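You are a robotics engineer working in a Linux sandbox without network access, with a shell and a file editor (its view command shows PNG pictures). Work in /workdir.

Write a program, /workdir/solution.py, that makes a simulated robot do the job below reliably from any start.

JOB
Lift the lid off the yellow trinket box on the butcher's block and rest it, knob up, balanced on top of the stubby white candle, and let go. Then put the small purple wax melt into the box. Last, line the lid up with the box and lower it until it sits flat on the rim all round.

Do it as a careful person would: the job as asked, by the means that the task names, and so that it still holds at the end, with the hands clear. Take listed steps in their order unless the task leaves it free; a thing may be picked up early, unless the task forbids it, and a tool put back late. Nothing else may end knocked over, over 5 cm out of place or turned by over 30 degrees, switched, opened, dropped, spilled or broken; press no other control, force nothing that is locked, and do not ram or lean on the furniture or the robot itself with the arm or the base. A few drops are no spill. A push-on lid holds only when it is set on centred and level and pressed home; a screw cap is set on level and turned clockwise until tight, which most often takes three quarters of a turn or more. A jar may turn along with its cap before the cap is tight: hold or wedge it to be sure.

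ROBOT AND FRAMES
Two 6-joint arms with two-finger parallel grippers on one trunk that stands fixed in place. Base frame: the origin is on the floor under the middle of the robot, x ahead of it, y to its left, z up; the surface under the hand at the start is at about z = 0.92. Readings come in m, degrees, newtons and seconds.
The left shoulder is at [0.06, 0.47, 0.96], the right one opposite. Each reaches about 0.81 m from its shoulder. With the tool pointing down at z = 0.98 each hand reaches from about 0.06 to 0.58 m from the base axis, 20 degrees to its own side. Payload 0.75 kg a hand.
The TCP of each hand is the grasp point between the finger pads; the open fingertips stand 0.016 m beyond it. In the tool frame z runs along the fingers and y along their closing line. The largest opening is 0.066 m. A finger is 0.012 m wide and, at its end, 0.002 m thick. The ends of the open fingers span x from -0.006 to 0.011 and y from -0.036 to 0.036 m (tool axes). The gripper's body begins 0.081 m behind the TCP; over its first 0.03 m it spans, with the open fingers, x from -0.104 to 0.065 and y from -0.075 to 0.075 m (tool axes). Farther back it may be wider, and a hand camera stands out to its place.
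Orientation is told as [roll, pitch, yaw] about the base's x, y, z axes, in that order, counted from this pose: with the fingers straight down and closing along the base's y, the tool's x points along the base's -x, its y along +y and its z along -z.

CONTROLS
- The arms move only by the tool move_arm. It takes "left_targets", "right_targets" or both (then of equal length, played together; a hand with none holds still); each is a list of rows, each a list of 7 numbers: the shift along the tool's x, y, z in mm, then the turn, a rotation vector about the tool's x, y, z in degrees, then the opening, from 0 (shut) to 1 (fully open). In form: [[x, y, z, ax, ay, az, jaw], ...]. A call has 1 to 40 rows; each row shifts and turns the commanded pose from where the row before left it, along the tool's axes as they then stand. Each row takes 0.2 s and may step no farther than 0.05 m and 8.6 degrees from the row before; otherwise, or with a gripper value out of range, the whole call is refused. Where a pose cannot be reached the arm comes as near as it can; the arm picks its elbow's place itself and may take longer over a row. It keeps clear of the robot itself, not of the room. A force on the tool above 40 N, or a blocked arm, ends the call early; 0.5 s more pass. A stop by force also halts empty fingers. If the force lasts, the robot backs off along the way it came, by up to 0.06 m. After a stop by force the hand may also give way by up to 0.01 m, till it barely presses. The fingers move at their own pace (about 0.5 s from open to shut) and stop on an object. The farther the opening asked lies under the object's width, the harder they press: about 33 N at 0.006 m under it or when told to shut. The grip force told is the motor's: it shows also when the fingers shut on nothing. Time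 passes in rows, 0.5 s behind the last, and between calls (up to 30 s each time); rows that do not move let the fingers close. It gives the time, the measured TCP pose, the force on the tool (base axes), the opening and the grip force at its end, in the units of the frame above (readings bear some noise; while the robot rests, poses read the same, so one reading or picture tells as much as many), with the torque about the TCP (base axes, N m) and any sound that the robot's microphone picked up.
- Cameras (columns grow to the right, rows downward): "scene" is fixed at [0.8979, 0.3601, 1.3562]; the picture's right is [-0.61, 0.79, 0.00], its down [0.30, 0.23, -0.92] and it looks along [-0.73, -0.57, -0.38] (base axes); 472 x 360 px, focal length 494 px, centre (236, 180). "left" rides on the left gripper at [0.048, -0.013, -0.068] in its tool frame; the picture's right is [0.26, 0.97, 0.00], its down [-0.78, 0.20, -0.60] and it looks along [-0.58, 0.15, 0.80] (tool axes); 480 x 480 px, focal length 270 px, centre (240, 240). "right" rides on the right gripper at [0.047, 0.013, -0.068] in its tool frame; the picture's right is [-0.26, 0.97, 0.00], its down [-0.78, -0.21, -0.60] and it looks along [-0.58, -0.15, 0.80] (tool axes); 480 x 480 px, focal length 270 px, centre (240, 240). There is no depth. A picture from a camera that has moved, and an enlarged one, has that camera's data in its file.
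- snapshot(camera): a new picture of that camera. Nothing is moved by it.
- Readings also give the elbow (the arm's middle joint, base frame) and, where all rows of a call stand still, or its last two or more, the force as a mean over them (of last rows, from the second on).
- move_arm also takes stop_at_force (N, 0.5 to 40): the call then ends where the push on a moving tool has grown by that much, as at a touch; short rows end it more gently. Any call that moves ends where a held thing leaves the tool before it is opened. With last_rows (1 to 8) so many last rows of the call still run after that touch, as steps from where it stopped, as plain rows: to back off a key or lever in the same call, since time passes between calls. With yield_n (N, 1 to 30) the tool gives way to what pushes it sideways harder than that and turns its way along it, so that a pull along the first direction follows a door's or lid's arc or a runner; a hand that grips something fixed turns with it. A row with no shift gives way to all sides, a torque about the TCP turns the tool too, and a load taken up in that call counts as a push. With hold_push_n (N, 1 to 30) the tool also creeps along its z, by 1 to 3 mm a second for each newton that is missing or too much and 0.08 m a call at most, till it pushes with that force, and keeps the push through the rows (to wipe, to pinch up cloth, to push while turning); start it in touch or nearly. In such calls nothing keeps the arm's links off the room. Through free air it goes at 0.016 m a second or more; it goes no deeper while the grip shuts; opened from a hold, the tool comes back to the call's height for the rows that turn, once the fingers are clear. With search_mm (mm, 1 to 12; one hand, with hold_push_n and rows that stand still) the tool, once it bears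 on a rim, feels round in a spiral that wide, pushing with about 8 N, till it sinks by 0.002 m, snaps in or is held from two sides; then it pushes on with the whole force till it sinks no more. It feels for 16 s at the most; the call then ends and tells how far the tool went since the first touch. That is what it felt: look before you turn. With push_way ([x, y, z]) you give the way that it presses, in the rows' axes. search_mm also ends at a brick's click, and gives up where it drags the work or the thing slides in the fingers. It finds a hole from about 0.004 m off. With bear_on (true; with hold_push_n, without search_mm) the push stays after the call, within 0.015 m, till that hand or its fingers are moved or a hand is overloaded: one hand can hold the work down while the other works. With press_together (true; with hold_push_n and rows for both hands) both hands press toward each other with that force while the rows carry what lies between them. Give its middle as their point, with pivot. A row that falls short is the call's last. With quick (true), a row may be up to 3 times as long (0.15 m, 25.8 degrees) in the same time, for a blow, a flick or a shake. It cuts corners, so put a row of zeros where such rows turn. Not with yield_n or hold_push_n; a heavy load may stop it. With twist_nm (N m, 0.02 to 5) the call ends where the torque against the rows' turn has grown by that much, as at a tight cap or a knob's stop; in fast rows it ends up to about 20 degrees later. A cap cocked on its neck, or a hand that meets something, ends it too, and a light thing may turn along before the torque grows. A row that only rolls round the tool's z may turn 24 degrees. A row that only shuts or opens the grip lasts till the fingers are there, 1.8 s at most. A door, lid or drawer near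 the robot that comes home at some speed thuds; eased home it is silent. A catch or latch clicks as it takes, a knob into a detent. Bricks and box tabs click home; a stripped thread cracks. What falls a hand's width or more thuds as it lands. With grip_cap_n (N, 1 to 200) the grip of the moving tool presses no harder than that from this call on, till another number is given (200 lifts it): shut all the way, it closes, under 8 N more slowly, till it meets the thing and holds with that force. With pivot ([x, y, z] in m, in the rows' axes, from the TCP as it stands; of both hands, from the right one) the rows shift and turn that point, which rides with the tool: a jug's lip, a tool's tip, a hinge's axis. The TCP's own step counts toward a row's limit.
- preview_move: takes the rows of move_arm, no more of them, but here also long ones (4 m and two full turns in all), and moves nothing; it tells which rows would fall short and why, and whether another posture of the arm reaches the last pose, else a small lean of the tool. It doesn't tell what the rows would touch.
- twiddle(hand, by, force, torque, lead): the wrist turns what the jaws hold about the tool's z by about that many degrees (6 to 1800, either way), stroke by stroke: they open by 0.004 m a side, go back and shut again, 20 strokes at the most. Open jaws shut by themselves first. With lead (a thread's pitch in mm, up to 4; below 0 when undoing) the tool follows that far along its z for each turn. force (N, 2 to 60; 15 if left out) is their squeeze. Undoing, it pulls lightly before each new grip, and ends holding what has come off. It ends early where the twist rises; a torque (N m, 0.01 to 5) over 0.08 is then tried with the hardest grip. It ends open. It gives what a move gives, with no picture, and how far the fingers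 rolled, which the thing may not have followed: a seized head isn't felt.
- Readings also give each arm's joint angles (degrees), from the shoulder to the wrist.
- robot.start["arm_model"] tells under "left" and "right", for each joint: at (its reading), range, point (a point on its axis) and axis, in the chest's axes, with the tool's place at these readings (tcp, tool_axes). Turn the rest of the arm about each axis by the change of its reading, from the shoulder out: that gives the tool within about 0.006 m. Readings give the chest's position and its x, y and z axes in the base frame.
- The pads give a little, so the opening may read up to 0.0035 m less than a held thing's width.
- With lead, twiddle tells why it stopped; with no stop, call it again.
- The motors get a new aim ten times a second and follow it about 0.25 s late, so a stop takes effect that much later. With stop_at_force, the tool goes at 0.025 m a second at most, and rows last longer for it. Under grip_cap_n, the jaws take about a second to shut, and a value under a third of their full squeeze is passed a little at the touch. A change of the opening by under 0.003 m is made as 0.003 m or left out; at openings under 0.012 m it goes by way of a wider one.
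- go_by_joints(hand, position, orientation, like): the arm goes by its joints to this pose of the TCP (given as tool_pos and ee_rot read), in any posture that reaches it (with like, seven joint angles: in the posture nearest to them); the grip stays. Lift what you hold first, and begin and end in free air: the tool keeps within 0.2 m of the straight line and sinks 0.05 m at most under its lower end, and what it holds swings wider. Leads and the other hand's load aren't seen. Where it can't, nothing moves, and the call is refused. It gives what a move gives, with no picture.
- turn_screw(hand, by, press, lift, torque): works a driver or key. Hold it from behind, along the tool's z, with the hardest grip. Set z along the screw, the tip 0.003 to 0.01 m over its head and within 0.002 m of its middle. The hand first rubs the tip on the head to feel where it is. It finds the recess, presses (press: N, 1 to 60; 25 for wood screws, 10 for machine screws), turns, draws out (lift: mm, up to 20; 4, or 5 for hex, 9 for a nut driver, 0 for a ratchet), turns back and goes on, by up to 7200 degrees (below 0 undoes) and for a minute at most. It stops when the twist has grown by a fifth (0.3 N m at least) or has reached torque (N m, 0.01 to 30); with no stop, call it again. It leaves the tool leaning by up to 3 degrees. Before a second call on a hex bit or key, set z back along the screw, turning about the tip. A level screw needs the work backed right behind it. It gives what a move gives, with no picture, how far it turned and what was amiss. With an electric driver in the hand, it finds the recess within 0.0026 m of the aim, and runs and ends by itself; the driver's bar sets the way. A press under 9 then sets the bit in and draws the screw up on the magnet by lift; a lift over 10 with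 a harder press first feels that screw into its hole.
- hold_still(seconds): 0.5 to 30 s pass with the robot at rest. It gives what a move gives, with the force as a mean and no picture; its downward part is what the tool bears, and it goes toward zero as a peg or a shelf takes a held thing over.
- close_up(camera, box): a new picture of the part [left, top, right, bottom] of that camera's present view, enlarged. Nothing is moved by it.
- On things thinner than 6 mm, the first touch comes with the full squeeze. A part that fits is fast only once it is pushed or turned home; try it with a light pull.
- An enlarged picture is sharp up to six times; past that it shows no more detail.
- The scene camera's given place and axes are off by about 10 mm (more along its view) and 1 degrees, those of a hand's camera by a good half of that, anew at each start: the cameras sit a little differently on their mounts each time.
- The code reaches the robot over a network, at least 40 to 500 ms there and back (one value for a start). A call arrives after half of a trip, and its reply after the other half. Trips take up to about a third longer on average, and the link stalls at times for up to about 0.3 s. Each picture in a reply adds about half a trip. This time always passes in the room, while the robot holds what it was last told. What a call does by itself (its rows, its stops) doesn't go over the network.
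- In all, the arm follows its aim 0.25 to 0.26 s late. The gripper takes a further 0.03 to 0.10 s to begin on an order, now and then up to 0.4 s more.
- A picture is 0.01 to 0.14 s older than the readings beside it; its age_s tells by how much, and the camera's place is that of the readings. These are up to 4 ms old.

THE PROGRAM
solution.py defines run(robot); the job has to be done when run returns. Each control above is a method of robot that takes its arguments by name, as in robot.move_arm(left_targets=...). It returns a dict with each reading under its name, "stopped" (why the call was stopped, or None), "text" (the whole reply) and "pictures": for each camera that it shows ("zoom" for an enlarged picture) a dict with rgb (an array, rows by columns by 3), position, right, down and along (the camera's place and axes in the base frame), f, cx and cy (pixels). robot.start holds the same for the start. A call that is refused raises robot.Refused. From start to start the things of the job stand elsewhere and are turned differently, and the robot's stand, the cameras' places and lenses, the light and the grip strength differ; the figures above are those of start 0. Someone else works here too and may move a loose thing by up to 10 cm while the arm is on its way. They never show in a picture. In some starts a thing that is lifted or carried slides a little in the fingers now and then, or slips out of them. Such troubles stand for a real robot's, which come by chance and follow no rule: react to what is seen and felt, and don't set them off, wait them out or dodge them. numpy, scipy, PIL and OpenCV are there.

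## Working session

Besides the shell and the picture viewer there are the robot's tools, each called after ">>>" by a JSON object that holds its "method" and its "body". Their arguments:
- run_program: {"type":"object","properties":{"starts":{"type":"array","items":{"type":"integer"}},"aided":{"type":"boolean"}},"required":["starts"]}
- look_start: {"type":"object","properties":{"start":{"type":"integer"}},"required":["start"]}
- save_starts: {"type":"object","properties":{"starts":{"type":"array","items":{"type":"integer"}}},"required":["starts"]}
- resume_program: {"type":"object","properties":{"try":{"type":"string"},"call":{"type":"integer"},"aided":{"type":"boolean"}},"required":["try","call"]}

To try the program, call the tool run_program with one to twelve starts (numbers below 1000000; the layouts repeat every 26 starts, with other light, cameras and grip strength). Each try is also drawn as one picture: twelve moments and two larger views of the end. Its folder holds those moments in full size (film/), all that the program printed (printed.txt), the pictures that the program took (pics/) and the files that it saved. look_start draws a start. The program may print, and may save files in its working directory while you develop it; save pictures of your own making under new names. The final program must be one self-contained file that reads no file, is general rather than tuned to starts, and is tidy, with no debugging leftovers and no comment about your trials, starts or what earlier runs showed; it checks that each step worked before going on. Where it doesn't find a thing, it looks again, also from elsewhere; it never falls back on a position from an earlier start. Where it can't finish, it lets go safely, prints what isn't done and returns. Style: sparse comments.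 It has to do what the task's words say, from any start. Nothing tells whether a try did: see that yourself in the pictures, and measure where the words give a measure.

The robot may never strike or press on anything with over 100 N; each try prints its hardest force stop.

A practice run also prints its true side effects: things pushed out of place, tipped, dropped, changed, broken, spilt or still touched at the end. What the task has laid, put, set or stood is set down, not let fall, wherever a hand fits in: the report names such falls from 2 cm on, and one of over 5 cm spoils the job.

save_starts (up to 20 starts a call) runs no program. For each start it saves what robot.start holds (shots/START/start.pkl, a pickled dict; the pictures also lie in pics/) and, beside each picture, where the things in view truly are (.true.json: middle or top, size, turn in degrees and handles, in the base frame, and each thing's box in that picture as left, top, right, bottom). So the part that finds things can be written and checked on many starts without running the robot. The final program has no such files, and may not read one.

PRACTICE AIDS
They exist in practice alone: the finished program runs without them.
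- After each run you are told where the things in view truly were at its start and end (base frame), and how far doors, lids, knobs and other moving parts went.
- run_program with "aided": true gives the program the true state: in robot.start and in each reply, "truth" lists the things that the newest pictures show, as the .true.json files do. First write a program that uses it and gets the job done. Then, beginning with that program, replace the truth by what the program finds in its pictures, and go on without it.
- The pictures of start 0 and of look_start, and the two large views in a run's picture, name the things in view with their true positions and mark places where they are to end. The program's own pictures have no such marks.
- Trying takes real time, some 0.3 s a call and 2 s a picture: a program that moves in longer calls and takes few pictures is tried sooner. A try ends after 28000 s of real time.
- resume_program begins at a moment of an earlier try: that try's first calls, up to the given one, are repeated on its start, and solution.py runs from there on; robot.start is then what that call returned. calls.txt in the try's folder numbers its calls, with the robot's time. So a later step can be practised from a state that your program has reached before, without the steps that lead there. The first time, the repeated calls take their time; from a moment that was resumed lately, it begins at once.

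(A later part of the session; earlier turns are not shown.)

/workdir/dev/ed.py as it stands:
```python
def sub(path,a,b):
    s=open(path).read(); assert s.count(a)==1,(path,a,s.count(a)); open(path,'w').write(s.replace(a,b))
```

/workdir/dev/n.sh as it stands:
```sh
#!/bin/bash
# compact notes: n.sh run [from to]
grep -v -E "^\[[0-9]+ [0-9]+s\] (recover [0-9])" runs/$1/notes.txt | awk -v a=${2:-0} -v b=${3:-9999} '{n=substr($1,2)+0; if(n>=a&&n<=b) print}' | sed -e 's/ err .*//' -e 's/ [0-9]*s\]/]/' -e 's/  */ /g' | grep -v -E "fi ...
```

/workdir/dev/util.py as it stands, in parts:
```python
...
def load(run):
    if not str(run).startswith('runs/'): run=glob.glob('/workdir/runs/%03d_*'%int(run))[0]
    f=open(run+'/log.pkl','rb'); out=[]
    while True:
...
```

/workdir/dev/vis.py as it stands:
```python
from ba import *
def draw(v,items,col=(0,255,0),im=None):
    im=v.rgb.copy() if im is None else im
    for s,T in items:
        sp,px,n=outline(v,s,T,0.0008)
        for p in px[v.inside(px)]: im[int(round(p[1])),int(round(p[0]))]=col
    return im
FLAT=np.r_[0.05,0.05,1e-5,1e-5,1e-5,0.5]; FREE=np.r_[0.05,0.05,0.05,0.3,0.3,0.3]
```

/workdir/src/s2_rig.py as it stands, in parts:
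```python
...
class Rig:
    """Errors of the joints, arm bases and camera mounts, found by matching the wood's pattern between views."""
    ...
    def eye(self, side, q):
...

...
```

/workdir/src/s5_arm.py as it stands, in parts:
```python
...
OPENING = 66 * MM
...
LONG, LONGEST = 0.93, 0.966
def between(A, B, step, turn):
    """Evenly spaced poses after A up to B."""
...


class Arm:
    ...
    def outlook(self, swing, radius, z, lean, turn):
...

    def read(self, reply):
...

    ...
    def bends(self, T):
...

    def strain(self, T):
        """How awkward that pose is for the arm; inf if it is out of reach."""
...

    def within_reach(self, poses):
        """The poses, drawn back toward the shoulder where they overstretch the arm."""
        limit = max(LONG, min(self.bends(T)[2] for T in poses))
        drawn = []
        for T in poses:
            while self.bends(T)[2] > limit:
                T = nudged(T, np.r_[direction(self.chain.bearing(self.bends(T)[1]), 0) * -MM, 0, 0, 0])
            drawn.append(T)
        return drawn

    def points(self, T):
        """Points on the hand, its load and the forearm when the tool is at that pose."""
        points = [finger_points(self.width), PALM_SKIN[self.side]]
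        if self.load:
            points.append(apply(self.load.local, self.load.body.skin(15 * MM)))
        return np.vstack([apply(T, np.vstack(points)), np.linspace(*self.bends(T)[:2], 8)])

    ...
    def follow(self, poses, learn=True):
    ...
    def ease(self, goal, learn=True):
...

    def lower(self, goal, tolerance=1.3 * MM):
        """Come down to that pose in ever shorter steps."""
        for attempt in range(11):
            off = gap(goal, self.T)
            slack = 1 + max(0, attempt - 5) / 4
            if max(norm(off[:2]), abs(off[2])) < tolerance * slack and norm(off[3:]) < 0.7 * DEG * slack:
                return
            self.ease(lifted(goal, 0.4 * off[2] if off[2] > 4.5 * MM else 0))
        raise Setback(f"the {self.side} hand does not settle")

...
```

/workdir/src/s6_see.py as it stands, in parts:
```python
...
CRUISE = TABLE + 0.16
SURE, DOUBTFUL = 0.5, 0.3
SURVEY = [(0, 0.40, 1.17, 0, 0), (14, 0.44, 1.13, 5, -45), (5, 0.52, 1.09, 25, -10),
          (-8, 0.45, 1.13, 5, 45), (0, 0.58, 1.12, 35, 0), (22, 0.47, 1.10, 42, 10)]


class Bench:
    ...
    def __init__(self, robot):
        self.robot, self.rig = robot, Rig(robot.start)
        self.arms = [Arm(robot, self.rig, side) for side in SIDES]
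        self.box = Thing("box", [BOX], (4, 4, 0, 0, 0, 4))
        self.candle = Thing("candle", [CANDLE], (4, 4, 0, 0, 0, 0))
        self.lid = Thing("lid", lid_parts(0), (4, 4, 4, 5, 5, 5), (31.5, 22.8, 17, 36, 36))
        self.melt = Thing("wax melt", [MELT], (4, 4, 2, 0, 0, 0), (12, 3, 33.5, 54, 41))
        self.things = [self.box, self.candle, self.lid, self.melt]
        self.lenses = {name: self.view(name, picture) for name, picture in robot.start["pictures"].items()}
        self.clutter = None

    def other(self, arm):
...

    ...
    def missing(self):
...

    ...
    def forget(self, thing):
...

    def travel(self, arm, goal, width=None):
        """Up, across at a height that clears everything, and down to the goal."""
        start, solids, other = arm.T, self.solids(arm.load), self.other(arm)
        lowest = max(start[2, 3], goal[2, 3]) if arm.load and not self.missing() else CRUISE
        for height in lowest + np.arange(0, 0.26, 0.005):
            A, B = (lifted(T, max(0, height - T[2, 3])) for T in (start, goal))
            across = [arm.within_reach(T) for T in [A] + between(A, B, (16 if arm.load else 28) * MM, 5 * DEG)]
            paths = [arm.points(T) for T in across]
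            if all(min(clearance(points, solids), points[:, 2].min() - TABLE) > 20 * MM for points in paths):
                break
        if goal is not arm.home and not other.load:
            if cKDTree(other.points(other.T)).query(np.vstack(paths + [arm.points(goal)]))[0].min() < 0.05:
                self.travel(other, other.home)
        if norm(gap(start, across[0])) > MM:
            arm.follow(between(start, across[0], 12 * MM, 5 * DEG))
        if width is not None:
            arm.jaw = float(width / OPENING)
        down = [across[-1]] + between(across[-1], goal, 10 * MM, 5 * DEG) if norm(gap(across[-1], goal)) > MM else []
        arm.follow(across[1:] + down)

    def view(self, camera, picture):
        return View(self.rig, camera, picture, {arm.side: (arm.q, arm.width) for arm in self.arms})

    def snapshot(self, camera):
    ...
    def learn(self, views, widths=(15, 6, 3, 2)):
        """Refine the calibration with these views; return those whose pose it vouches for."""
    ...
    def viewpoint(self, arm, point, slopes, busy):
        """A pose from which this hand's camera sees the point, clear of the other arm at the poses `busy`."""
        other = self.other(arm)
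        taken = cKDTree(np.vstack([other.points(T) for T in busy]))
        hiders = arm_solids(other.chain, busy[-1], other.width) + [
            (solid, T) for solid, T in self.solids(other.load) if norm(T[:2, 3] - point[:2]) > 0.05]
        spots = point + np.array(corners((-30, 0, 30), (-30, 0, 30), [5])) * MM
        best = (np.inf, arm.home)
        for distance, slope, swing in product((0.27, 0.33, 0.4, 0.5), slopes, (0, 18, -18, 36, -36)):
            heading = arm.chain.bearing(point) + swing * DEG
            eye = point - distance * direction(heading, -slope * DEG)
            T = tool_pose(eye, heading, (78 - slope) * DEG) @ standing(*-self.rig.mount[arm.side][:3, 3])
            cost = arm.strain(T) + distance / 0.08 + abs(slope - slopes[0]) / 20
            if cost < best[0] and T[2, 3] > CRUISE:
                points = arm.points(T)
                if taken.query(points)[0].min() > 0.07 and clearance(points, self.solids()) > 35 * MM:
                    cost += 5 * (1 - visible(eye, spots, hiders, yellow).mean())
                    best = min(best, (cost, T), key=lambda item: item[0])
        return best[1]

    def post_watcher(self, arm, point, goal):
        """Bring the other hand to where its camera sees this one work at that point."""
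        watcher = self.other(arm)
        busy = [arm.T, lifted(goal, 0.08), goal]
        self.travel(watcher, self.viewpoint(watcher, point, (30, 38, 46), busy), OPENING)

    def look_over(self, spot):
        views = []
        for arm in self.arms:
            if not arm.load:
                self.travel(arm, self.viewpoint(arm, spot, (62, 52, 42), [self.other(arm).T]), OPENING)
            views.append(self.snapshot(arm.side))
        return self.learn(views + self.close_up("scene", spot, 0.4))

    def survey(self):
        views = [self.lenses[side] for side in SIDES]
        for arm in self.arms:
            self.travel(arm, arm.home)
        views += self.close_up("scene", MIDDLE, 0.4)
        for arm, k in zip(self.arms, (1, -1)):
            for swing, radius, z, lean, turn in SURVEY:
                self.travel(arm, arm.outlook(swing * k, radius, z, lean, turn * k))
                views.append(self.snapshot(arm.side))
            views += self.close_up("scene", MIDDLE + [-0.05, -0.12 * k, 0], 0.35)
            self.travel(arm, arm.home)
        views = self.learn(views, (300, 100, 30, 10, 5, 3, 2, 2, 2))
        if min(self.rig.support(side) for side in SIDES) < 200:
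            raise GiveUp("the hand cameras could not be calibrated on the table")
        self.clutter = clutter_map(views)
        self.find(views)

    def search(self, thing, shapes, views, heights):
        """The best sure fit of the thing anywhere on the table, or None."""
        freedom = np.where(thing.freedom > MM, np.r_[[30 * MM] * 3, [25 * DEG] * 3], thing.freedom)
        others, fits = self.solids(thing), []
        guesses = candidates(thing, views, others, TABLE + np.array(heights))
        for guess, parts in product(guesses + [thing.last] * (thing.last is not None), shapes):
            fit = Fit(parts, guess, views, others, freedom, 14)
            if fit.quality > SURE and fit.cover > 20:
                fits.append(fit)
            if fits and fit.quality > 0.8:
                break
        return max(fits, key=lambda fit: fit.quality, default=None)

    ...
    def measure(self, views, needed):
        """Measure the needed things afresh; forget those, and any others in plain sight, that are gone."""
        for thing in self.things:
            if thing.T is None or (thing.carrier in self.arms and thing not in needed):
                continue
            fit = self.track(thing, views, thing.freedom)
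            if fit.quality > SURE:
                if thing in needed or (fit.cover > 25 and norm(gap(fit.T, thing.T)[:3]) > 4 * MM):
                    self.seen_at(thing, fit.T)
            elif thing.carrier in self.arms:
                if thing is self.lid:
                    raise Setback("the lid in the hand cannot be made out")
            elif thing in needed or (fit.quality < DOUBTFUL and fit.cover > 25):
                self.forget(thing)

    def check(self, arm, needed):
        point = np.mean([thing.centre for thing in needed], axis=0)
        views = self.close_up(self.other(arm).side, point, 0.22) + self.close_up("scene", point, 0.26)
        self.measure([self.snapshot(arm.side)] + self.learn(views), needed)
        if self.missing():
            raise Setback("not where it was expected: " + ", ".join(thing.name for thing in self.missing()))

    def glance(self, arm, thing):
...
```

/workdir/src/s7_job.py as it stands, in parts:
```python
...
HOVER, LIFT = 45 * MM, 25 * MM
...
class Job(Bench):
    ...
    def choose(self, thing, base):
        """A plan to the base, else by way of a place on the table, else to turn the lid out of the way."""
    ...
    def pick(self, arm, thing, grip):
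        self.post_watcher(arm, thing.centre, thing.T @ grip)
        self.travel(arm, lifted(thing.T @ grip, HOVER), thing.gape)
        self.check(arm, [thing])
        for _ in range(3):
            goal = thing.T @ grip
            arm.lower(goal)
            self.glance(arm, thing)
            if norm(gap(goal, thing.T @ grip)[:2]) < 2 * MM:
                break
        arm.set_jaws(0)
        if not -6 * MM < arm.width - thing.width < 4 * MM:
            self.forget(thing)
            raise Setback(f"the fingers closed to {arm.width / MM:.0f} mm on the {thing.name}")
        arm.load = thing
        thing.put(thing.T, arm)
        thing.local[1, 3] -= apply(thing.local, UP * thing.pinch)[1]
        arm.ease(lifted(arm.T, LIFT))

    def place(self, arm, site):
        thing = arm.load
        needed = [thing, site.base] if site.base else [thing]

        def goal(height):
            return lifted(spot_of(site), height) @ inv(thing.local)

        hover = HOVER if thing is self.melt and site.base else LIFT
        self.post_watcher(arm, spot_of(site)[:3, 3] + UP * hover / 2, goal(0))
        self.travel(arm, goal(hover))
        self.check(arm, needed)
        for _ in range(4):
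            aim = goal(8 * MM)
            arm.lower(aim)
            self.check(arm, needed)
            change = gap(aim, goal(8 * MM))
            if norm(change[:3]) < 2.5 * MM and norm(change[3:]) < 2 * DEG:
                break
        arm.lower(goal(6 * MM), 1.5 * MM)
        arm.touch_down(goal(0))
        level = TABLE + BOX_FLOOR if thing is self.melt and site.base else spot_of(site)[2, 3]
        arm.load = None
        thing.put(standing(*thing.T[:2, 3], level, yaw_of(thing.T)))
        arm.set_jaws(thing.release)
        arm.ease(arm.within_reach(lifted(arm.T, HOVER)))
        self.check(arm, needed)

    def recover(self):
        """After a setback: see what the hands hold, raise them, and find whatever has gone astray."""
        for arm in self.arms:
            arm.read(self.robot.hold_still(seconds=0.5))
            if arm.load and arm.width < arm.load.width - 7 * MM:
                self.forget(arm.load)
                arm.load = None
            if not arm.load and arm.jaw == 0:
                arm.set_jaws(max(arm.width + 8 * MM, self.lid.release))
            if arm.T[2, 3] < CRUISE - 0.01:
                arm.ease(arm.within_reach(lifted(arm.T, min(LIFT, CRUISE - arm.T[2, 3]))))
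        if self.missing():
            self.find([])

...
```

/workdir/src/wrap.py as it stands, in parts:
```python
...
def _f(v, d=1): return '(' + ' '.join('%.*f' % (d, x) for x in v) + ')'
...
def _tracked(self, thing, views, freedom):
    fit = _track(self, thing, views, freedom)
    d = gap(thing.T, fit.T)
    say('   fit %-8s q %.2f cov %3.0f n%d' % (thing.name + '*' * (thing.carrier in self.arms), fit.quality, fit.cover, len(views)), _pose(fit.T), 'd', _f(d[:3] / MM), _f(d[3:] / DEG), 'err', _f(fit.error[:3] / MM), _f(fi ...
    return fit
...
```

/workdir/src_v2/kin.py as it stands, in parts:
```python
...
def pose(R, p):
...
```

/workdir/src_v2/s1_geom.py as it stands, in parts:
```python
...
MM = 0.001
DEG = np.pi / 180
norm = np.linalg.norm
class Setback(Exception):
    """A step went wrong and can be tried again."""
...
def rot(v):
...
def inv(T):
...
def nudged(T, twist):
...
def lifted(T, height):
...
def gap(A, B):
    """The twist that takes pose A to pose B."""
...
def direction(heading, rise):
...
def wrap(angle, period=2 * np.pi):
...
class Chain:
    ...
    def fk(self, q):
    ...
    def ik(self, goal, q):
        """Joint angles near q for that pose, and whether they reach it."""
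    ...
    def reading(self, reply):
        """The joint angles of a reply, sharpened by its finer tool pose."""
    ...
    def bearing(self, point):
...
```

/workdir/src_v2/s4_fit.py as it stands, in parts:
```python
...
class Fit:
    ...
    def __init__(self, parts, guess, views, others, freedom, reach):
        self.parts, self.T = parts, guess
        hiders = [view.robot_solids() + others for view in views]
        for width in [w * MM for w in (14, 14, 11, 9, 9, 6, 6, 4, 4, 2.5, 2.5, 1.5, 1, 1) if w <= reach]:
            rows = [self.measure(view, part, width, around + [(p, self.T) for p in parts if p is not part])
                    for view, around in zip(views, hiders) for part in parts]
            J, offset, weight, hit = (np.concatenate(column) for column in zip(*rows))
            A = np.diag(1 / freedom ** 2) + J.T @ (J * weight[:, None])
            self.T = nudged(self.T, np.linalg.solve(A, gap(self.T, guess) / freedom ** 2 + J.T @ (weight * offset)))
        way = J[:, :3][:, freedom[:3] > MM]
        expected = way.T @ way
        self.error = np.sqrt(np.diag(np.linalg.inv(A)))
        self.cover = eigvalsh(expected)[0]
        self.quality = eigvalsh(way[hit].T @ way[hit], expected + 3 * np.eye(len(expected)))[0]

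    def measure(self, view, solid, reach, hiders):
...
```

```bash
cd /workdir && python - <<'E'
import sys; sys.path.insert(0,'dev')
from ed import sub
p='src/s5_arm.py'
s=open(p).read(); a=s.index("    def within_reach"); b=s.index("    def points(self, T)")
s=s[:a]+'''    def within_reach(self, T, limit):
        while self.bends(T)[2] > limit:
            T = nudged(T, np.r_[direction(self.chain.bearing(self.bends(T)[1]), 0) * -MM, 0, 0, 0])
        return T

'''+s[b:]; open(p,'w').write(s)
sub(p,'''    def lower(self, goal''','''    def rise(self, height):
        self.ease(self.within_reach(lifted(self.T, height), LONGEST))

    def lower(self, goal''')
p='src/s6_see.py'
sub(p,"""SURE, DOUBTFUL = 0.5, 0.3
SURVEY = [(0, 0.40, 1.17, 0, 0), (14, 0.44, 1.13, 5, -45), (5, 0.52, 1.09, 25, -10),
          (-8, 0.45, 1.13, 5, 45), (0, 0.58, 1.12, 35, 0), (22, 0.47, 1.10, 42, 10)]
""","""FOUND, SURE, DOUBTFUL = 0.6, 0.5, 0.3
SURVEY = [(0, 0.40, 1.16, 5, 0), (14, 0.43, 1.13, 8, -45), (5, 0.52, 1.09, 25, -10),
          (-8, 0.44, 1.13, 10, 45), (0, 0.57, 1.12, 40, 0), (22, 0.47, 1.10, 42, 10)]
""")
sub(p,"""        self.clutter = None
""","""        self.clutter, self.shunned, self.leaving = None, [], False
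""")
sub(p,"""        for height in lowest + np.arange(0, 0.26, 0.005):
            A, B = (lifted(T, max(0, height - T[2, 3])) for T in (start, goal))
            across = [arm.within_reach(T) for T in [A] + between(A, B, (16 if arm.load else 28) * MM, 5 * DEG)]
            paths = [arm.points(T) for T in across]
""","""        limit = max(LONG, arm.bends(start)[2], arm.bends(goal)[2])

        def leg(A, B, step):
            return [arm.within_reach(T, limit) for T in between(A, B, step * MM, 5 * DEG)]

        for height in lowest + np.arange(0, 0.26, 0.005):
            A, B = (lifted(T, max(0, height - T[2, 3])) for T in (start, goal))
            across = leg(A, A, 1) + leg(A, B, 16 if arm.load else 28)
            paths = [arm.points(T) for T in across]
""")
sub(p,"""        if norm(gap(start, across[0])) > MM:
            arm.follow(between(start, across[0], 12 * MM, 5 * DEG))
""","""        if norm(gap(start, A)) > MM:
            arm.follow(leg(start, A, 12))
""")
sub(p,"""        down = [across[-1]] + between(across[-1], goal, 10 * MM, 5 * DEG) if norm(gap(across[-1], goal)) > MM else []
        arm.follow(across[1:] + down)
""","""        arm.follow(across[1:] + (across[-1:] + leg(B, goal, 10) if norm(gap(B, goal)) > MM else []))
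""")
sub(p,"""            cost = arm.strain(T) + distance / 0.08 + abs(slope - slopes[0]) / 20
""","""            cost = arm.strain(T) + distance / 0.08 + abs(slope - slopes[0]) / 20
            cost += 2 * sum(norm(T[:3, 3] - spot) < 0.06 for spot in self.shunned)
""")
sub(p,"(30, 38, 46), busy)","(30, 38, 46, 22, 15), busy)")
sub(p,"(62, 52, 42), [self","(62, 52, 42, 32, 22), [self")
sub(p,"""        for arm in self.arms:
            self.travel(arm, arm.home)
        views += self""","""        for arm in self.arms:
            self.wander(arm, arm.home)
        views += self""")
sub(p,"self.travel(arm, arm.outlook(swing * k","self.wander(arm, arm.outlook(swing * k")
sub(p,"""0.35)
            self.travel(arm, arm.home)""","""0.35)
            self.wander(arm, arm.home)""")
sub(p,"""                self.travel(arm, self.viewpoint(arm, spot, (62, 52, 42, 32, 22), [self.other(arm).T]), OPENING)""",
"""                self.wander(arm, self.viewpoint(arm, spot, (62, 52, 42, 32, 22), [self.other(arm).T]))""")
sub(p,"""        self.travel(watcher, self.viewpoint(watcher, point, (30, 38, 46, 22, 15), busy), OPENING)""",
"""        self.travel(watcher, self.viewpoint(watcher, point, (30, 38, 46, 22, 15), busy), OPENING)""")
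sub(p,"""    def view(self, camera, picture):""","""    def wander(self, arm, goal):
        \"\"\"Travel to a pose that need not be reached.\"\"\"
        with suppress(Setback):
            self.travel(arm, goal, None if arm.load else OPENING)

    def view(self, camera, picture):""")
sub(p,"fit.quality > SURE and fit.cover > 20","fit.quality > FOUND and fit.cover > 20")
sub(p,'''        """Measure the needed things afresh; forget those, and any others in plain sight, that are gone."""
        for thing in self.things:''','''        """Measure the needed things afresh; return those, and any others in plain sight, that are not there."""
        astray = []
        for thing in self.things:''')
sub(p,"""            elif thing.carrier in self.arms:
                if thing is self.lid:
                    raise Setback("the lid in the hand cannot be made out")
            elif thing in needed or (fit.quality < DOUBTFUL and fit.cover > 25):
                self.forget(thing)
""","""            elif thing.carrier in self.arms:
                astray += [thing] * (thing is self.lid)
            elif thing in needed or (fit.quality < DOUBTFUL and fit.cover > 25):
                astray.append(thing)
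                self.forget(thing)
        return astray
""")
sub(p,"""        self.measure([self.snapshot(arm.side)] + self.learn(views), needed)
        if self.missing():
            raise Setback("not where it was expected: " + ", ".join(thing.name for thing in self.missing()))
""","""        astray = self.measure([self.snapshot(arm.side)] + self.learn(views), needed)
        if astray and not self.leaving:
            raise Setback("not seen where it was expected: " + ", ".join(thing.name for thing in astray))
""")
p='src/s4_fit.py'
sub(p,"""        self.quality = eigvalsh(way[hit].T @ way[hit], expected + 3 * np.eye(len(expected)))[0]
""","""        prior = 3 * np.eye(len(expected))
        self.quality = eigvalsh(way[hit].T @ way[hit] + 0.4 * prior, expected + prior)[0]
""")
sub(p,"""        self.error = np.sqrt(np.diag(np.linalg.inv(A)))
""","")
sub('src/wrap.py',""", 'err', _f(fit.error[:3] / MM), _f(fit.error[3:] / DEG))""",")")
p='src/s7_job.py'
sub(p,"arm.ease(lifted(arm.T, LIFT))","arm.rise(LIFT)")
sub(p,"arm.ease(arm.within_reach(lifted(arm.T, HOVER)))","arm.rise(HOVER)")
sub(p,"arm.ease(arm.within_reach(lifted(arm.T, min(LIFT, CRUISE - arm.T[2, 3]))))","arm.rise(min(LIFT, CRUISE - arm.T[2, 3]))")
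sub(p,"""            arm.read(self.robot.hold_still(seconds=0.5))
""","""            arm.read(self.robot.hold_still(seconds=0.5))
            self.shunned.append(arm.T[:3, 3])
""")
sub(p,"""        for arm in self.arms:
            for _ in range(3):
                with suppress(Setback, GiveUp, self.robot.Refused):
                    if arm.load:
                        self.place(arm, self.choose(arm.load, None).site)
        for arm in self.arms:
            with suppress(Setback, self.robot.Refused):
                self.travel(arm, arm.home, None if arm.load else OPENING)
""","""        self.leaving = True
        for arm in self.arms * 3:
            with suppress(Setback, GiveUp, self.robot.Refused):
                if arm.load:
                    self.place(arm, self.choose(arm.load, None).site)
        for arm in self.arms * 2:
            with suppress(self.robot.Refused):
                if norm(gap(arm.T, arm.home)[:3]) > 0.03:
                    self.wander(arm, arm.home)
""")
E
sed -i 's/ | grep -v -E "fit .\* cov \[0-9\] "//' dev/n.sh; sed -i 's/| cut -c1-190/| grep -v -E "fit .* cov -?[0-2] " | cut -c1-190/' dev/n.sh; cat dev/n.sh | tail -1; ./mk.sh src/wrap.py; python dev/t10.py | cut -c1-150
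```

```text
grep -v -E "^\[[0-9]+ [0-9]+s\] (recover [0-9])" runs/$1/notes.txt | awk -v a=${2:-0} -v b=${3:-9999} '{n=substr($1,2)+0; if(n>=a&&n<=b) print}' | sed -e 's/ err .*//' -e 's/ [0-9]*s\]/]/' -e 's/  */ /g' | grep -v -E "fit .* cov -?[0-2] " | cut -c1-190
0 4.5s r c7.7 L35 h9>-11  | r c5.0 L25 h8>34 yaw10 room 34/54 box7 t10 z8 | r c2.9 L35 h-11>9 
1 5.2s l c11.0 L50 h7>1 y | r c3.3 L25 h-179>37 yaw35 room 248/142 box9 t10 z8 | l c7.9 L50 h1>7 ya
2 6.0s l c13.2 L45 h16>-1 | l c8.4 L25 h11>-43 yaw-45 room 100/19 box5 t10 z8 | l c5.0 L45 h-13>16
3 5.9s r c7.9 L40 h-6>-6  | r c4.7 L25 h-10>34 yaw25 room 47/44 box7 t10 z8 | r c3.4 L40 h-6>-6 
4 6.2s l c8.5 L40 h-6>2 y | l c5.6 L30 h-1>-31 yaw-10 room 202/100 box6 t10 z8 | l c3.1 L40 h2>-6 y
5 12.3s l c19.7 L35 h20>-2 | l c16.2 L15 h1>-44 yaw-22 room 215/11 box5 t20 z11 | l c3.7 L35 h-20>20
6 4.3s l c9.1 L40 h9>-8 y | l c6.0 L30 h5>-31 yaw-25 room 133/47 box6 t10 z8 | l c3.3 L40 h-8>9 y
7 6.6s l c15.1 L35 h1>-0  | l c12.2 L40 h4>-35 yaw-20 room 203/44 box3 t10 z8 | l c3.0 L35 h-0>1 y
8 5.8s l c15.1 L40 h1>-3  | r c12.2 L35 h8>22 yaw27 room 291/98 box7 t20 z11 | l c3.0 L40 h-3>1 y
9 6.7s l c8.8 L40 h-6>5 y | l c5.9 L35 h0>-31 yaw-10 room 236/48 box5 t10 z8 | l c3.1 L40 h5>-6 y
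10 5.4s l c11.0 L50 h7>-1  | r c3.2 L25 h-178>37 yaw35 room 277/155 box9 t10 z8 | l c8.0 L50 h-1>7 y
11 4.2s l c14.6 L35 h1>-5  | r c11.8 L35 h4>22 yaw27 room 284/142 box7 t20 z11 | l c3.0 L35 h-5>1 y
12 7.3s l c5.0 L35 h8>-10  | l c2.4 L20 h7>-51 yaw-30 room 288/41 box11 t0 z5 | l c2.9 L35 h-10>8 
13 6.2s l c14.7 L45 h31>-1 | l c9.1 L35 h-3>-25 yaw-10 room 149/25 box5 t10 z8 | l c5.8 L45 h-15>31
14 6.5s l c6.0 L30 h5>0 ya | l c3.7 L25 h-0>-35 yaw-10 room 249/124 box7 t10 z8 | l c2.5 L30 h0>5 ya
15 4.5s l c14.7 L35 h1>-4  | r c11.9 L35 h2>22 yaw27 room 250/119 box7 t20 z11 | l c3.0 L35 h-4>1 y
16 7.1s l c7.9 L30 h-3>26  | l c5.2 L20 h-17>-28 yaw5 room 30/22 box8 t10 z8 | l c2.8 L30 h26>-3 
17 7.2s l c18.7 L45 h16>4  | r c13.1 L35 h-245>22 yaw84 room 169/31 box7 t20 z11 | l c5.8 L45 h4>16 y
18 11.1s l c11.0 L30 h12>-1 | l c8.5 L10 h0>-37 yaw-20 room 102/13 box6 t10 z8 | l c2.6 L30 h-13>12
19 6.3s l c6.1 L35 h-3>-5  | l c3.7 L20 h-6>-38 yaw-20 room 143/36 box11 t10 z8 | l c2.6 L35 h-5>-3 
20 8.2s l c16.3 L40 h-6>5  | l c13.2 L40 h-2>-22 yaw-2 room 115/20 box6 t20 z11 | l c3.4 L40 h5>-6 y
21 4.0s l c4.7 L25 h8>-12  | l c2.9 L25 h5>-51 yaw-45 room 165/59 box9 t0 z5 | l c1.9 L25 h-12>8 
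22 6.4s l c11.6 L50 h7>0 y | r c3.6 L25 h6>37 yaw20 room 81/64 box9 t10 z8 | l c8.2 L50 h0>7 ya
23 4.3s l c12.6 L50 h7>5 y | r c3.6 L25 h25>37 yaw20 room 259/166 box9 t10 z8 | l c9.2 L50 h5>7 ya
24 6.3s r c12.8 L50 h9>-7  | r c4.4 L25 h-6>34 yaw25 room 103/68 box7 t10 z8 | r c8.6 L50 h-7>9 y
25 11.3s l c24.6 L35 h-21>2 | l c19.4 L30 h71>-22 yaw-75 room 36/7 box4 t10 z8 | l c5.4 L35 h26>-21
```

>>> {"method": "run_program", "body": {"starts": [40,48,52,53,54,55,56,57,58,59,60,61]}}

```text
start 40: the program ran to its end; ended at 248 s after 143 calls; force stops 0; side effects: none; picture: runs/015_start40/film.png
truly, at the start (base frame, m): trinket box lid middle [0.54, 0.13, 0.972], turned 0.0 degrees; stubby candle middle [0.449, 0.364, 0.962], turned 13.0 degrees; lavender wax melt middle [0.355, -0.038, 0.927], turned 26.0 degrees; yellow trinket box middle [0.54, 0.13, 0.94], turned 0.0 degrees
truly, at the end (base frame, m): trinket box lid middle [0.541, 0.13, 0.972], turned 0.0 degrees; stubby candle middle [0.449, 0.364, 0.963], turned 13.0 degrees; yellow trinket box middle [0.54, 0.13, 0.94], turned 0.0 degrees
truly, parts that move: left block drawer slides from 0 (shut) to 343 (open) mm: 0 at the start, 0 to 0 on the way, 0 at the end
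Done.

start 48: the program ran to its end; ended at 188 s after 135 calls; force stops 0; side effects: none; picture: runs/015_start48/film.png
truly, at the start (base frame, m): trinket box lid middle [0.49, -0.07, 0.972], turned 0.0 degrees; stubby candle middle [0.434, 0.092, 0.962], turned 112.0 degrees; lavender wax melt middle [0.343, -0.08, 0.927], turned 130.0 degrees; yellow trinket box middle [0.49, -0.07, 0.94], turned 0.0 degrees; dog figurine middle [0.684, -0.01, 0.966], turned 0.0 degrees
truly, at the end (base frame, m): trinket box lid middle [0.487, -0.071, 0.972], turned 0.0 degrees; stubby candle middle [0.434, 0.092, 0.963], turned 112.0 degrees; yellow trinket box middle [0.488, -0.07, 0.94], turned 0.0 degrees
Done.

start 52: the program ran to its end; ended at 184 s after 131 calls; force stops 0; side effects: none; picture: runs/015_start52/film.png
truly, at the start (base frame, m): trinket box lid middle [0.54, -0.12, 0.972], turned 0.0 degrees; stubby candle middle [0.385, 0.004, 0.962], turned 115.0 degrees; lavender wax melt middle [0.355, -0.094, 0.927], turned 100.0 degrees; yellow trinket box middle [0.54, -0.12, 0.94], turned 0.0 degrees
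truly, at the end (base frame, m): trinket box lid middle [0.538, -0.119, 0.972], turned 1.0 degrees; stubby candle middle [0.385, 0.004, 0.963], turned 115.0 degrees; yellow trinket box middle [0.538, -0.119, 0.94], turned 0.0 degrees
Done.

start 53: the program ran to its end; ended at 677 s after 373 calls; force stops 0; side effects: none; picture: runs/015_start53/film.png
truly, at the start (base frame, m): trinket box lid middle [0.49, -0.07, 0.972], turned 0.0 degrees; stubby candle middle [0.53, 0.193, 0.962], turned -141.0 degrees; lavender wax melt middle [0.352, -0.189, 0.927], turned 159.0 degrees; yellow trinket box middle [0.49, -0.07, 0.94], turned 0.0 degrees; dog figurine middle [0.684, -0.01, 0.966], turned 0.0 degrees
truly, at the end (base frame, m): trinket box lid middle [0.529, 0.193, 1.022], turned -45.0 degrees; stubby candle middle [0.53, 0.193, 0.963], turned -141.0 degrees; lavender wax melt middle [0.352, -0.189, 0.927], turned 159.0 degrees; yellow trinket box middle [0.49, -0.07, 0.94], turned 0.0 degrees
truly, parts that move: left block drawer slides from 0 (shut) to 343 (open) mm: 0 at the start, 0 to 0 on the way, 0 at the end
Setback: the right hand does not settle.
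Setback: the right hand does not settle.
Setback: the right hand does not settle.
Setback: the right hand does not settle.
Setback: the right hand does not settle.
Setback: the right hand does not settle.
Setback: the right hand does not settle.
Setback: the right hand does not settle.
Setback: the right hand does not settle.
Setback: the right hand does not settle.
Setback: the right hand does not settle.
Setback: the right hand does not settle.
Setback: the right hand does not settle.
Setback: the right hand does not settle.
Setback: the right hand does not settle.
Not done: put the wax melt into the box; close the box with its lid

start 54: the program ran to its end; ended at 222 s after 140 calls; force stops 0; side effects: none; picture: runs/015_start54/film.png
truly, at the start (base frame, m): trinket box lid middle [0.49, 0.03, 0.972], turned 0.0 degrees; stubby candle middle [0.584, 0.136, 0.962], turned -115.0 degrees; lavender wax melt middle [0.368, 0.019, 0.927], turned 64.0 degrees; yellow trinket box middle [0.49, 0.03, 0.94], turned 0.0 degrees
truly, at the end (base frame, m): trinket box lid middle [0.49, 0.029, 0.972], turned 0.0 degrees; stubby candle middle [0.584, 0.136, 0.963], turned -115.0 degrees; yellow trinket box middle [0.49, 0.03, 0.94], turned 0.0 degrees
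truly, parts that move: left block drawer slides from 0 (shut) to 343 (open) mm: 0 at the start, 0 to 0 on the way, 0 at the end; espresso mode dial turns from 0 (shut) to 120 (open) degrees: 0 at the start, 0 to 0 on the way, 0 at the end
Done.

start 55: the program ran to its end; ended at 204 s after 139 calls; force stops 0; side effects: none; picture: runs/015_start55/film.png
truly, at the start (base frame, m): trinket box lid middle [0.54, -0.12, 0.972], turned 0.0 degrees; stubby candle middle [0.442, -0.006, 0.962], turned -165.0 degrees; lavender wax melt middle [0.323, -0.099, 0.927], turned 28.0 degrees; yellow trinket box middle [0.54, -0.12, 0.94], turned 0.0 degrees
truly, at the end (base frame, m): trinket box lid middle [0.539, -0.12, 0.972], turned 0.0 degrees; stubby candle middle [0.442, -0.006, 0.963], turned -166.0 degrees; yellow trinket box middle [0.54, -0.12, 0.94], turned 0.0 degrees
Done.

start 56: the program ran to its end; ended at 218 s after 138 calls; force stops 0; side effects: none; picture: runs/015_start56/film.png
truly, at the start (base frame, m): trinket box lid middle [0.54, 0.08, 0.972], turned 0.0 degrees; stubby candle middle [0.527, 0.328, 0.962], turned -25.0 degrees; lavender wax melt middle [0.349, -0.011, 0.927], turned 6.0 degrees; yellow trinket box middle [0.54, 0.08, 0.94], turned 0.0 degrees
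truly, at the end (base frame, m): trinket box lid middle [0.539, 0.079, 0.972], turned 1.0 degrees; stubby candle middle [0.527, 0.328, 0.963], turned -25.0 degrees; yellow trinket box middle [0.538, 0.079, 0.94], turned 0.0 degrees
truly, parts that move: left block drawer slides from 0 (shut) to 343 (open) mm: 0 at the start, 0 to 0 on the way, 0 at the end
Done.

start 57: the program ran to its end; ended at 247 s after 174 calls; force stops 0; side effects: none; picture: runs/015_start57/film.png
truly, at the start (base frame, m): trinket box lid middle [0.54, 0.13, 0.972], turned 0.0 degrees; stubby candle middle [0.578, 0.224, 0.962], turned 97.0 degrees; lavender wax melt middle [0.352, -0.047, 0.927], turned 72.0 degrees; yellow trinket box middle [0.54, 0.13, 0.94], turned 0.0 degrees
truly, at the end (base frame, m): trinket box lid middle [0.539, 0.128, 0.972], turned 0.0 degrees; stubby candle middle [0.578, 0.224, 0.963], turned 97.0 degrees; yellow trinket box middle [0.54, 0.13, 0.94], turned 0.0 degrees
truly, parts that move: left block drawer slides from 0 (shut) to 343 (open) mm: 0 at the start, 0 to 0 on the way, 0 at the end
Done.

start 58: the program ran to its end; ended at 205 s after 132 calls; force stops 0; side effects: none; picture: runs/015_start58/film.png
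truly, at the start (base frame, m): trinket box lid middle [0.54, 0.08, 0.972], turned 0.0 degrees; stubby candle middle [0.611, 0.251, 0.962], turned -118.0 degrees; lavender wax melt middle [0.421, 0.041, 0.927], turned 73.0 degrees; yellow trinket box middle [0.54, 0.08, 0.94], turned 0.0 degrees
truly, at the end (base frame, m): trinket box lid middle [0.538, 0.078, 0.972], turned 0.0 degrees; stubby candle middle [0.611, 0.251, 0.963], turned -118.0 degrees; yellow trinket box middle [0.538, 0.079, 0.94], turned 0.0 degrees
truly, parts that move: left block drawer slides from 0 (shut) to 343 (open) mm: 0 at the start, 0 to 0 on the way, 0 at the end; scale cradle slides from -3 (shut) to 18 (open) mm: 0 at the start, 0 to 0 on the way, 0 at the end
Done.

start 59: the program ran to its end; ended at 231 s after 144 calls; force stops 0; side effects: none; picture: runs/015_start59/film.png
truly, at the start (base frame, m): trinket box lid middle [0.49, 0.03, 0.972], turned 0.0 degrees; stubby candle middle [0.475, 0.232, 0.962], turned -46.0 degrees; lavender wax melt middle [0.359, -0.137, 0.927], turned -115.0 degrees; yellow trinket box middle [0.49, 0.03, 0.94], turned 0.0 degrees
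truly, at the end (base frame, m): trinket box lid middle [0.49, 0.029, 0.972], turned 0.0 degrees; stubby candle middle [0.475, 0.232, 0.963], turned -46.0 degrees; yellow trinket box middle [0.49, 0.03, 0.94], turned 0.0 degrees
truly, parts that move: left block drawer slides from 0 (shut) to 343 (open) mm: 0 at the start, 0 to 0 on the way, 0 at the end
Done.

start 60: the program ran to its end; ended at 235 s after 138 calls; force stops 0; side effects: none; picture: runs/015_start60/film.png
truly, at the start (base frame, m): trinket box lid middle [0.49, 0.03, 0.972], turned 0.0 degrees; stubby candle middle [0.497, 0.243, 0.962], turned 56.0 degrees; lavender wax melt middle [0.481, -0.147, 0.927], turned 81.0 degrees; yellow trinket box middle [0.49, 0.03, 0.94], turned 0.0 degrees
truly, at the end (base frame, m): trinket box lid middle [0.49, 0.029, 0.972], turned 1.0 degrees; stubby candle middle [0.497, 0.243, 0.963], turned 56.0 degrees; yellow trinket box middle [0.49, 0.03, 0.94], turned 0.0 degrees
truly, parts that move: left block drawer slides from 0 (shut) to 343 (open) mm: 0 at the start, 0 to 0 on the way, 0 at the end
Done.

start 61: the program ran to its end; ended at 234 s after 148 calls; force stops 0; side effects: none; picture: runs/015_start61/film.png
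truly, at the start (base frame, m): trinket box lid middle [0.54, 0.08, 0.972], turned 0.0 degrees; stubby candle middle [0.597, 0.277, 0.962], turned -108.0 degrees; lavender wax melt middle [0.36, -0.059, 0.927], turned 78.0 degrees; yellow trinket box middle [0.54, 0.08, 0.94], turned 0.0 degrees
truly, at the end (base frame, m): trinket box lid middle [0.54, 0.079, 0.972], turned 0.0 degrees; stubby candle middle [0.597, 0.277, 0.963], turned -108.0 degrees; yellow trinket box middle [0.54, 0.08, 0.94], turned 0.0 degrees
truly, parts that move: left block drawer slides from 0 (shut) to 343 (open) mm: 0 at the start, 0 to 0 on the way, 0 at the end; scale cradle slides from -3 (shut) to 18 (open) mm: 0 at the start, 0 to 0 on the way, 0 at the end
Done.
```

```bash
cd /workdir; dev/n.sh 015_start53 60 112 | cut -c1-140; cat > dev/t26.py <<'E'
from replay import *
run,side,a,b=sys.argv[1],sys.argv[2],int(sys.argv[3]),int(sys.argv[4])
L=load(run); rig=Rig(L[0][2]); ch=rig.chain[side]; cmd=None
for i,(n,k,r) in enumerate(L):
    if side+'_tool_pos' not in r: continue
    q=ch.reading(r); T=ch.fk(q)
    if cmd is None: cmd=T.copy(); qc=q
    for row in k.get(side+'_targets',[]): cmd=cmd@pose(rot(np.radians(row[3:6])),np.array(row[:3])*MM); qc=ch.ik(cmd,qc)[0]
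    if r.get('stopped'): cmd=T.copy()
    if a<=i<=b and side+'_targets' in k: print(i,len(k[side+'_targets']),T[:3,3].round(4)*1000,np.degrees(q).round(1),'lead',np.degrees(qc-q).round(2),'span %.3f'%ch.bends(T)[2],r[side+'_contact_force'])
E
python dev/t26.py runs/015_start53 right 66 90
```

```text
[61] set_jaws 0.0s left to 36: 35.7 at (530.9 200.4 1042.8)
[65] fit box q 0.61 cov 15 n3 (491.3 -70.2 920.0) yaw 0.8 tilt 0.0 d (-0.2 -1.3 -0.0) (0.0 -0.0 0.9)
[65] fit candle q 0.95 cov 35 n3 (531.1 194.3 920.0) yaw 0.0 tilt 0.0 d (0.1 0.1 0.0) (0.0 0.0 0.0)
[65] fit lid q 0.91 cov 71 n3 (530.4 193.5 1005.0) yaw -44.7 tilt 0.2 d (-0.3 -0.4 -0.0) (0.2 -0.0 0.3)
[65] place 2.7s RESULT lid on candle (-0.7 -0.8 85.0) yaw -44.7 tilt 0.2
[65] choose 0.4s wax melt right c3.3 L25 h-179>37 to (503.8 -64.5 927.9) yaw -144.7 tilt 10.0
[71] fit box q 0.77 cov 5 n3 (491.4 -69.4 920.0) yaw -0.4 tilt 0.0 d (-0.1 -0.4 -0.0) (0.0 -0.0 -0.2)
[71] fit wax melt q 0.88 cov 78 n3 (353.7 -188.1 919.9) yaw 0.0 tilt 0.0 d (0.1 0.1 0.2) (0.0 0.0 0.0)
[82] lower raised Setback('the right hand does not settle')
[82] pick raised Setback('the right hand does not settle')
[85] choose 0.4s wax melt right c3.3 L25 h-179>37 to (503.8 -64.5 927.9) yaw -144.7 tilt 10.0
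[91] fit box q 0.72 cov 5 n3 (491.3 -69.1 920.0) yaw -0.3 tilt 0.0 d (-0.2 -0.2 -0.0) (0.0 -0.0 -0.2)
[91] fit wax melt q 0.87 cov 82 n3 (353.6 -188.1 919.9) yaw 0.0 tilt 0.0 d (-0.0 -0.0 -0.0) (0.0 0.0 0.0)
[102] lower raised Setback('the right hand does not settle')
[102] pick raised Setback('the right hand does not settle')
[105] choose 0.4s wax melt right c3.3 L25 h-179>37 to (503.8 -64.5 927.9) yaw -144.7 tilt 10.0
[111] fit box q 0.77 cov 5 n3 (491.3 -69.4 920.0) yaw -0.4 tilt 0.0 d (-0.2 -0.4 -0.0) (0.0 -0.0 -0.3)
[111] fit wax melt q 0.83 cov 78 n3 (353.7 -188.0 919.9) yaw 0.0 tilt 0.0 d (0.0 0.1 0.0) (0.0 0.0 0.0)
67 40 [ 354.4 -188.6 1046.3] [  42.9   28.1   56.1    1.9  121.  -174.1] lead [ 0.   -1.24  0.95 -0.15 -0.37 -0.85] span 0.924 [12.9, 13.1, 7.3]
68 8 [ 352.8 -187.5  986.7] [  43.1   28.1   67.6    1.9  109.7 -174.1] lead [-0.15  0.58  0.2  -0.03  0.16 -0.9 ] span 0.882 [3.2, 2.8, 5.6]
72 6 [ 353.2 -188.7  961.4] [  42.9   28.9   71.2    1.9  105.5 -174.1] lead [-0.22  0.53  0.58  0.06 -0.13 -0.88] span 0.866 [2.1, 2.9, 5.5]
73 4 [ 352.8 -188.9  951.2] [  42.9   29.4   72.4    1.9  104.  -174.1] lead [-0.31  0.41  0.93  0.1  -0.44 -0.9 ] span 0.861 [2.2, 2.8, 5.6]
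74 4 [ 352.7 -190.   945.8] [  42.8   29.4   73.4    1.9  102.9 -174.1] lead [-0.3   0.41  0.78  0.15 -0.29 -0.88] span 0.856 [1.1, 2.3, 6.1]
75 4 [ 352.5 -190.6  942. ] [  42.7   29.5   74.     1.9  102.3 -174.1] lead [-0.28  0.51  0.61  0.15 -0.24 -0.89] span 0.854 [1.7, 2.9, 4.7]
76 4 [ 353.1 -190.9  941.6] [  42.5   29.5   74.     2.2  102.2 -174.1] lead [-0.03  0.52 -0.5  -0.13  0.11 -0.91] span 0.854 [-12.9, -9.7, -2.2]
77 4 [ 353.4 -189.7  942.3] [  42.6   29.6   73.7    2.2  102.2 -174.1] lead [ 0.21  0.46 -0.35 -0.43  0.23 -0.87] span 0.855 [-13.1, -13.3, -1.7]
78 4 [ 352.3 -189.5  942.4] [  43.    29.6   73.7    1.7  102.5 -174.1] lead [-0.06  0.1   0.58 -0.13  0.07 -0.89] span 0.855 [-6.6, -5.3, -1.3]
79 4 [ 353.7 -191.1  942.4] [  42.6   29.6   73.7    1.8  102.5 -174.1] lead [-0.14 -0.56  0.73  0.18 -0.37 -0.87] span 0.855 [-1.2, 0.2, -0.9]
80 4 [ 352.4 -190.2  941.3] [  42.8   29.6   74.     2.   102.2 -174.1] lead [ 0.09 -0.79  0.49  0.1  -0.14 -0.9 ] span 0.854 [10.4, 9.5, 2.8]
81 4 [ 353.4 -189.1  942.6] [  42.8   29.6   73.6    2.   102.2 -174.1] lead [ 0.04 -0.69 -0.19 -0.05  0.24 -0.88] span 0.856 [-7.5, -6.6, -5.6]
82 4 [ 352.2 -190.7  941.2] [  42.8   29.6   74.1    1.9  102.3 -174.1] lead [-0.06 -0.74  0.44 -0.03  0.29 -0.9 ] span 0.854 [10.2, 10.5, 1.4]
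85 6 [ 352.3 -190.7  962.1] [  42.8   29.1   71.     1.9  106.4 -174.1] lead [-0.08 -1.72 -0.26 -0.03  0.35 -0.72] span 0.867 [2.9, 3.0, -5.7]
87 12 [ 341.9 -204.5 1078.8] [  42.5   24.5   55.9    1.8  125.4 -174.2] lead [ 0.11 -1.19 -0.36 -0.1   0.56 -0.26] span 0.925 [18.1, 16.3, 6.4]
88 14 [ 353.1 -188.5  990.4] [  42.9   27.7   67.4    2.1  110.  -174.1] lead [-0.02  0.49  0.33 -0.04  0.03 -0.89] span 0.882 [3.1, 2.5, 6.9]
```

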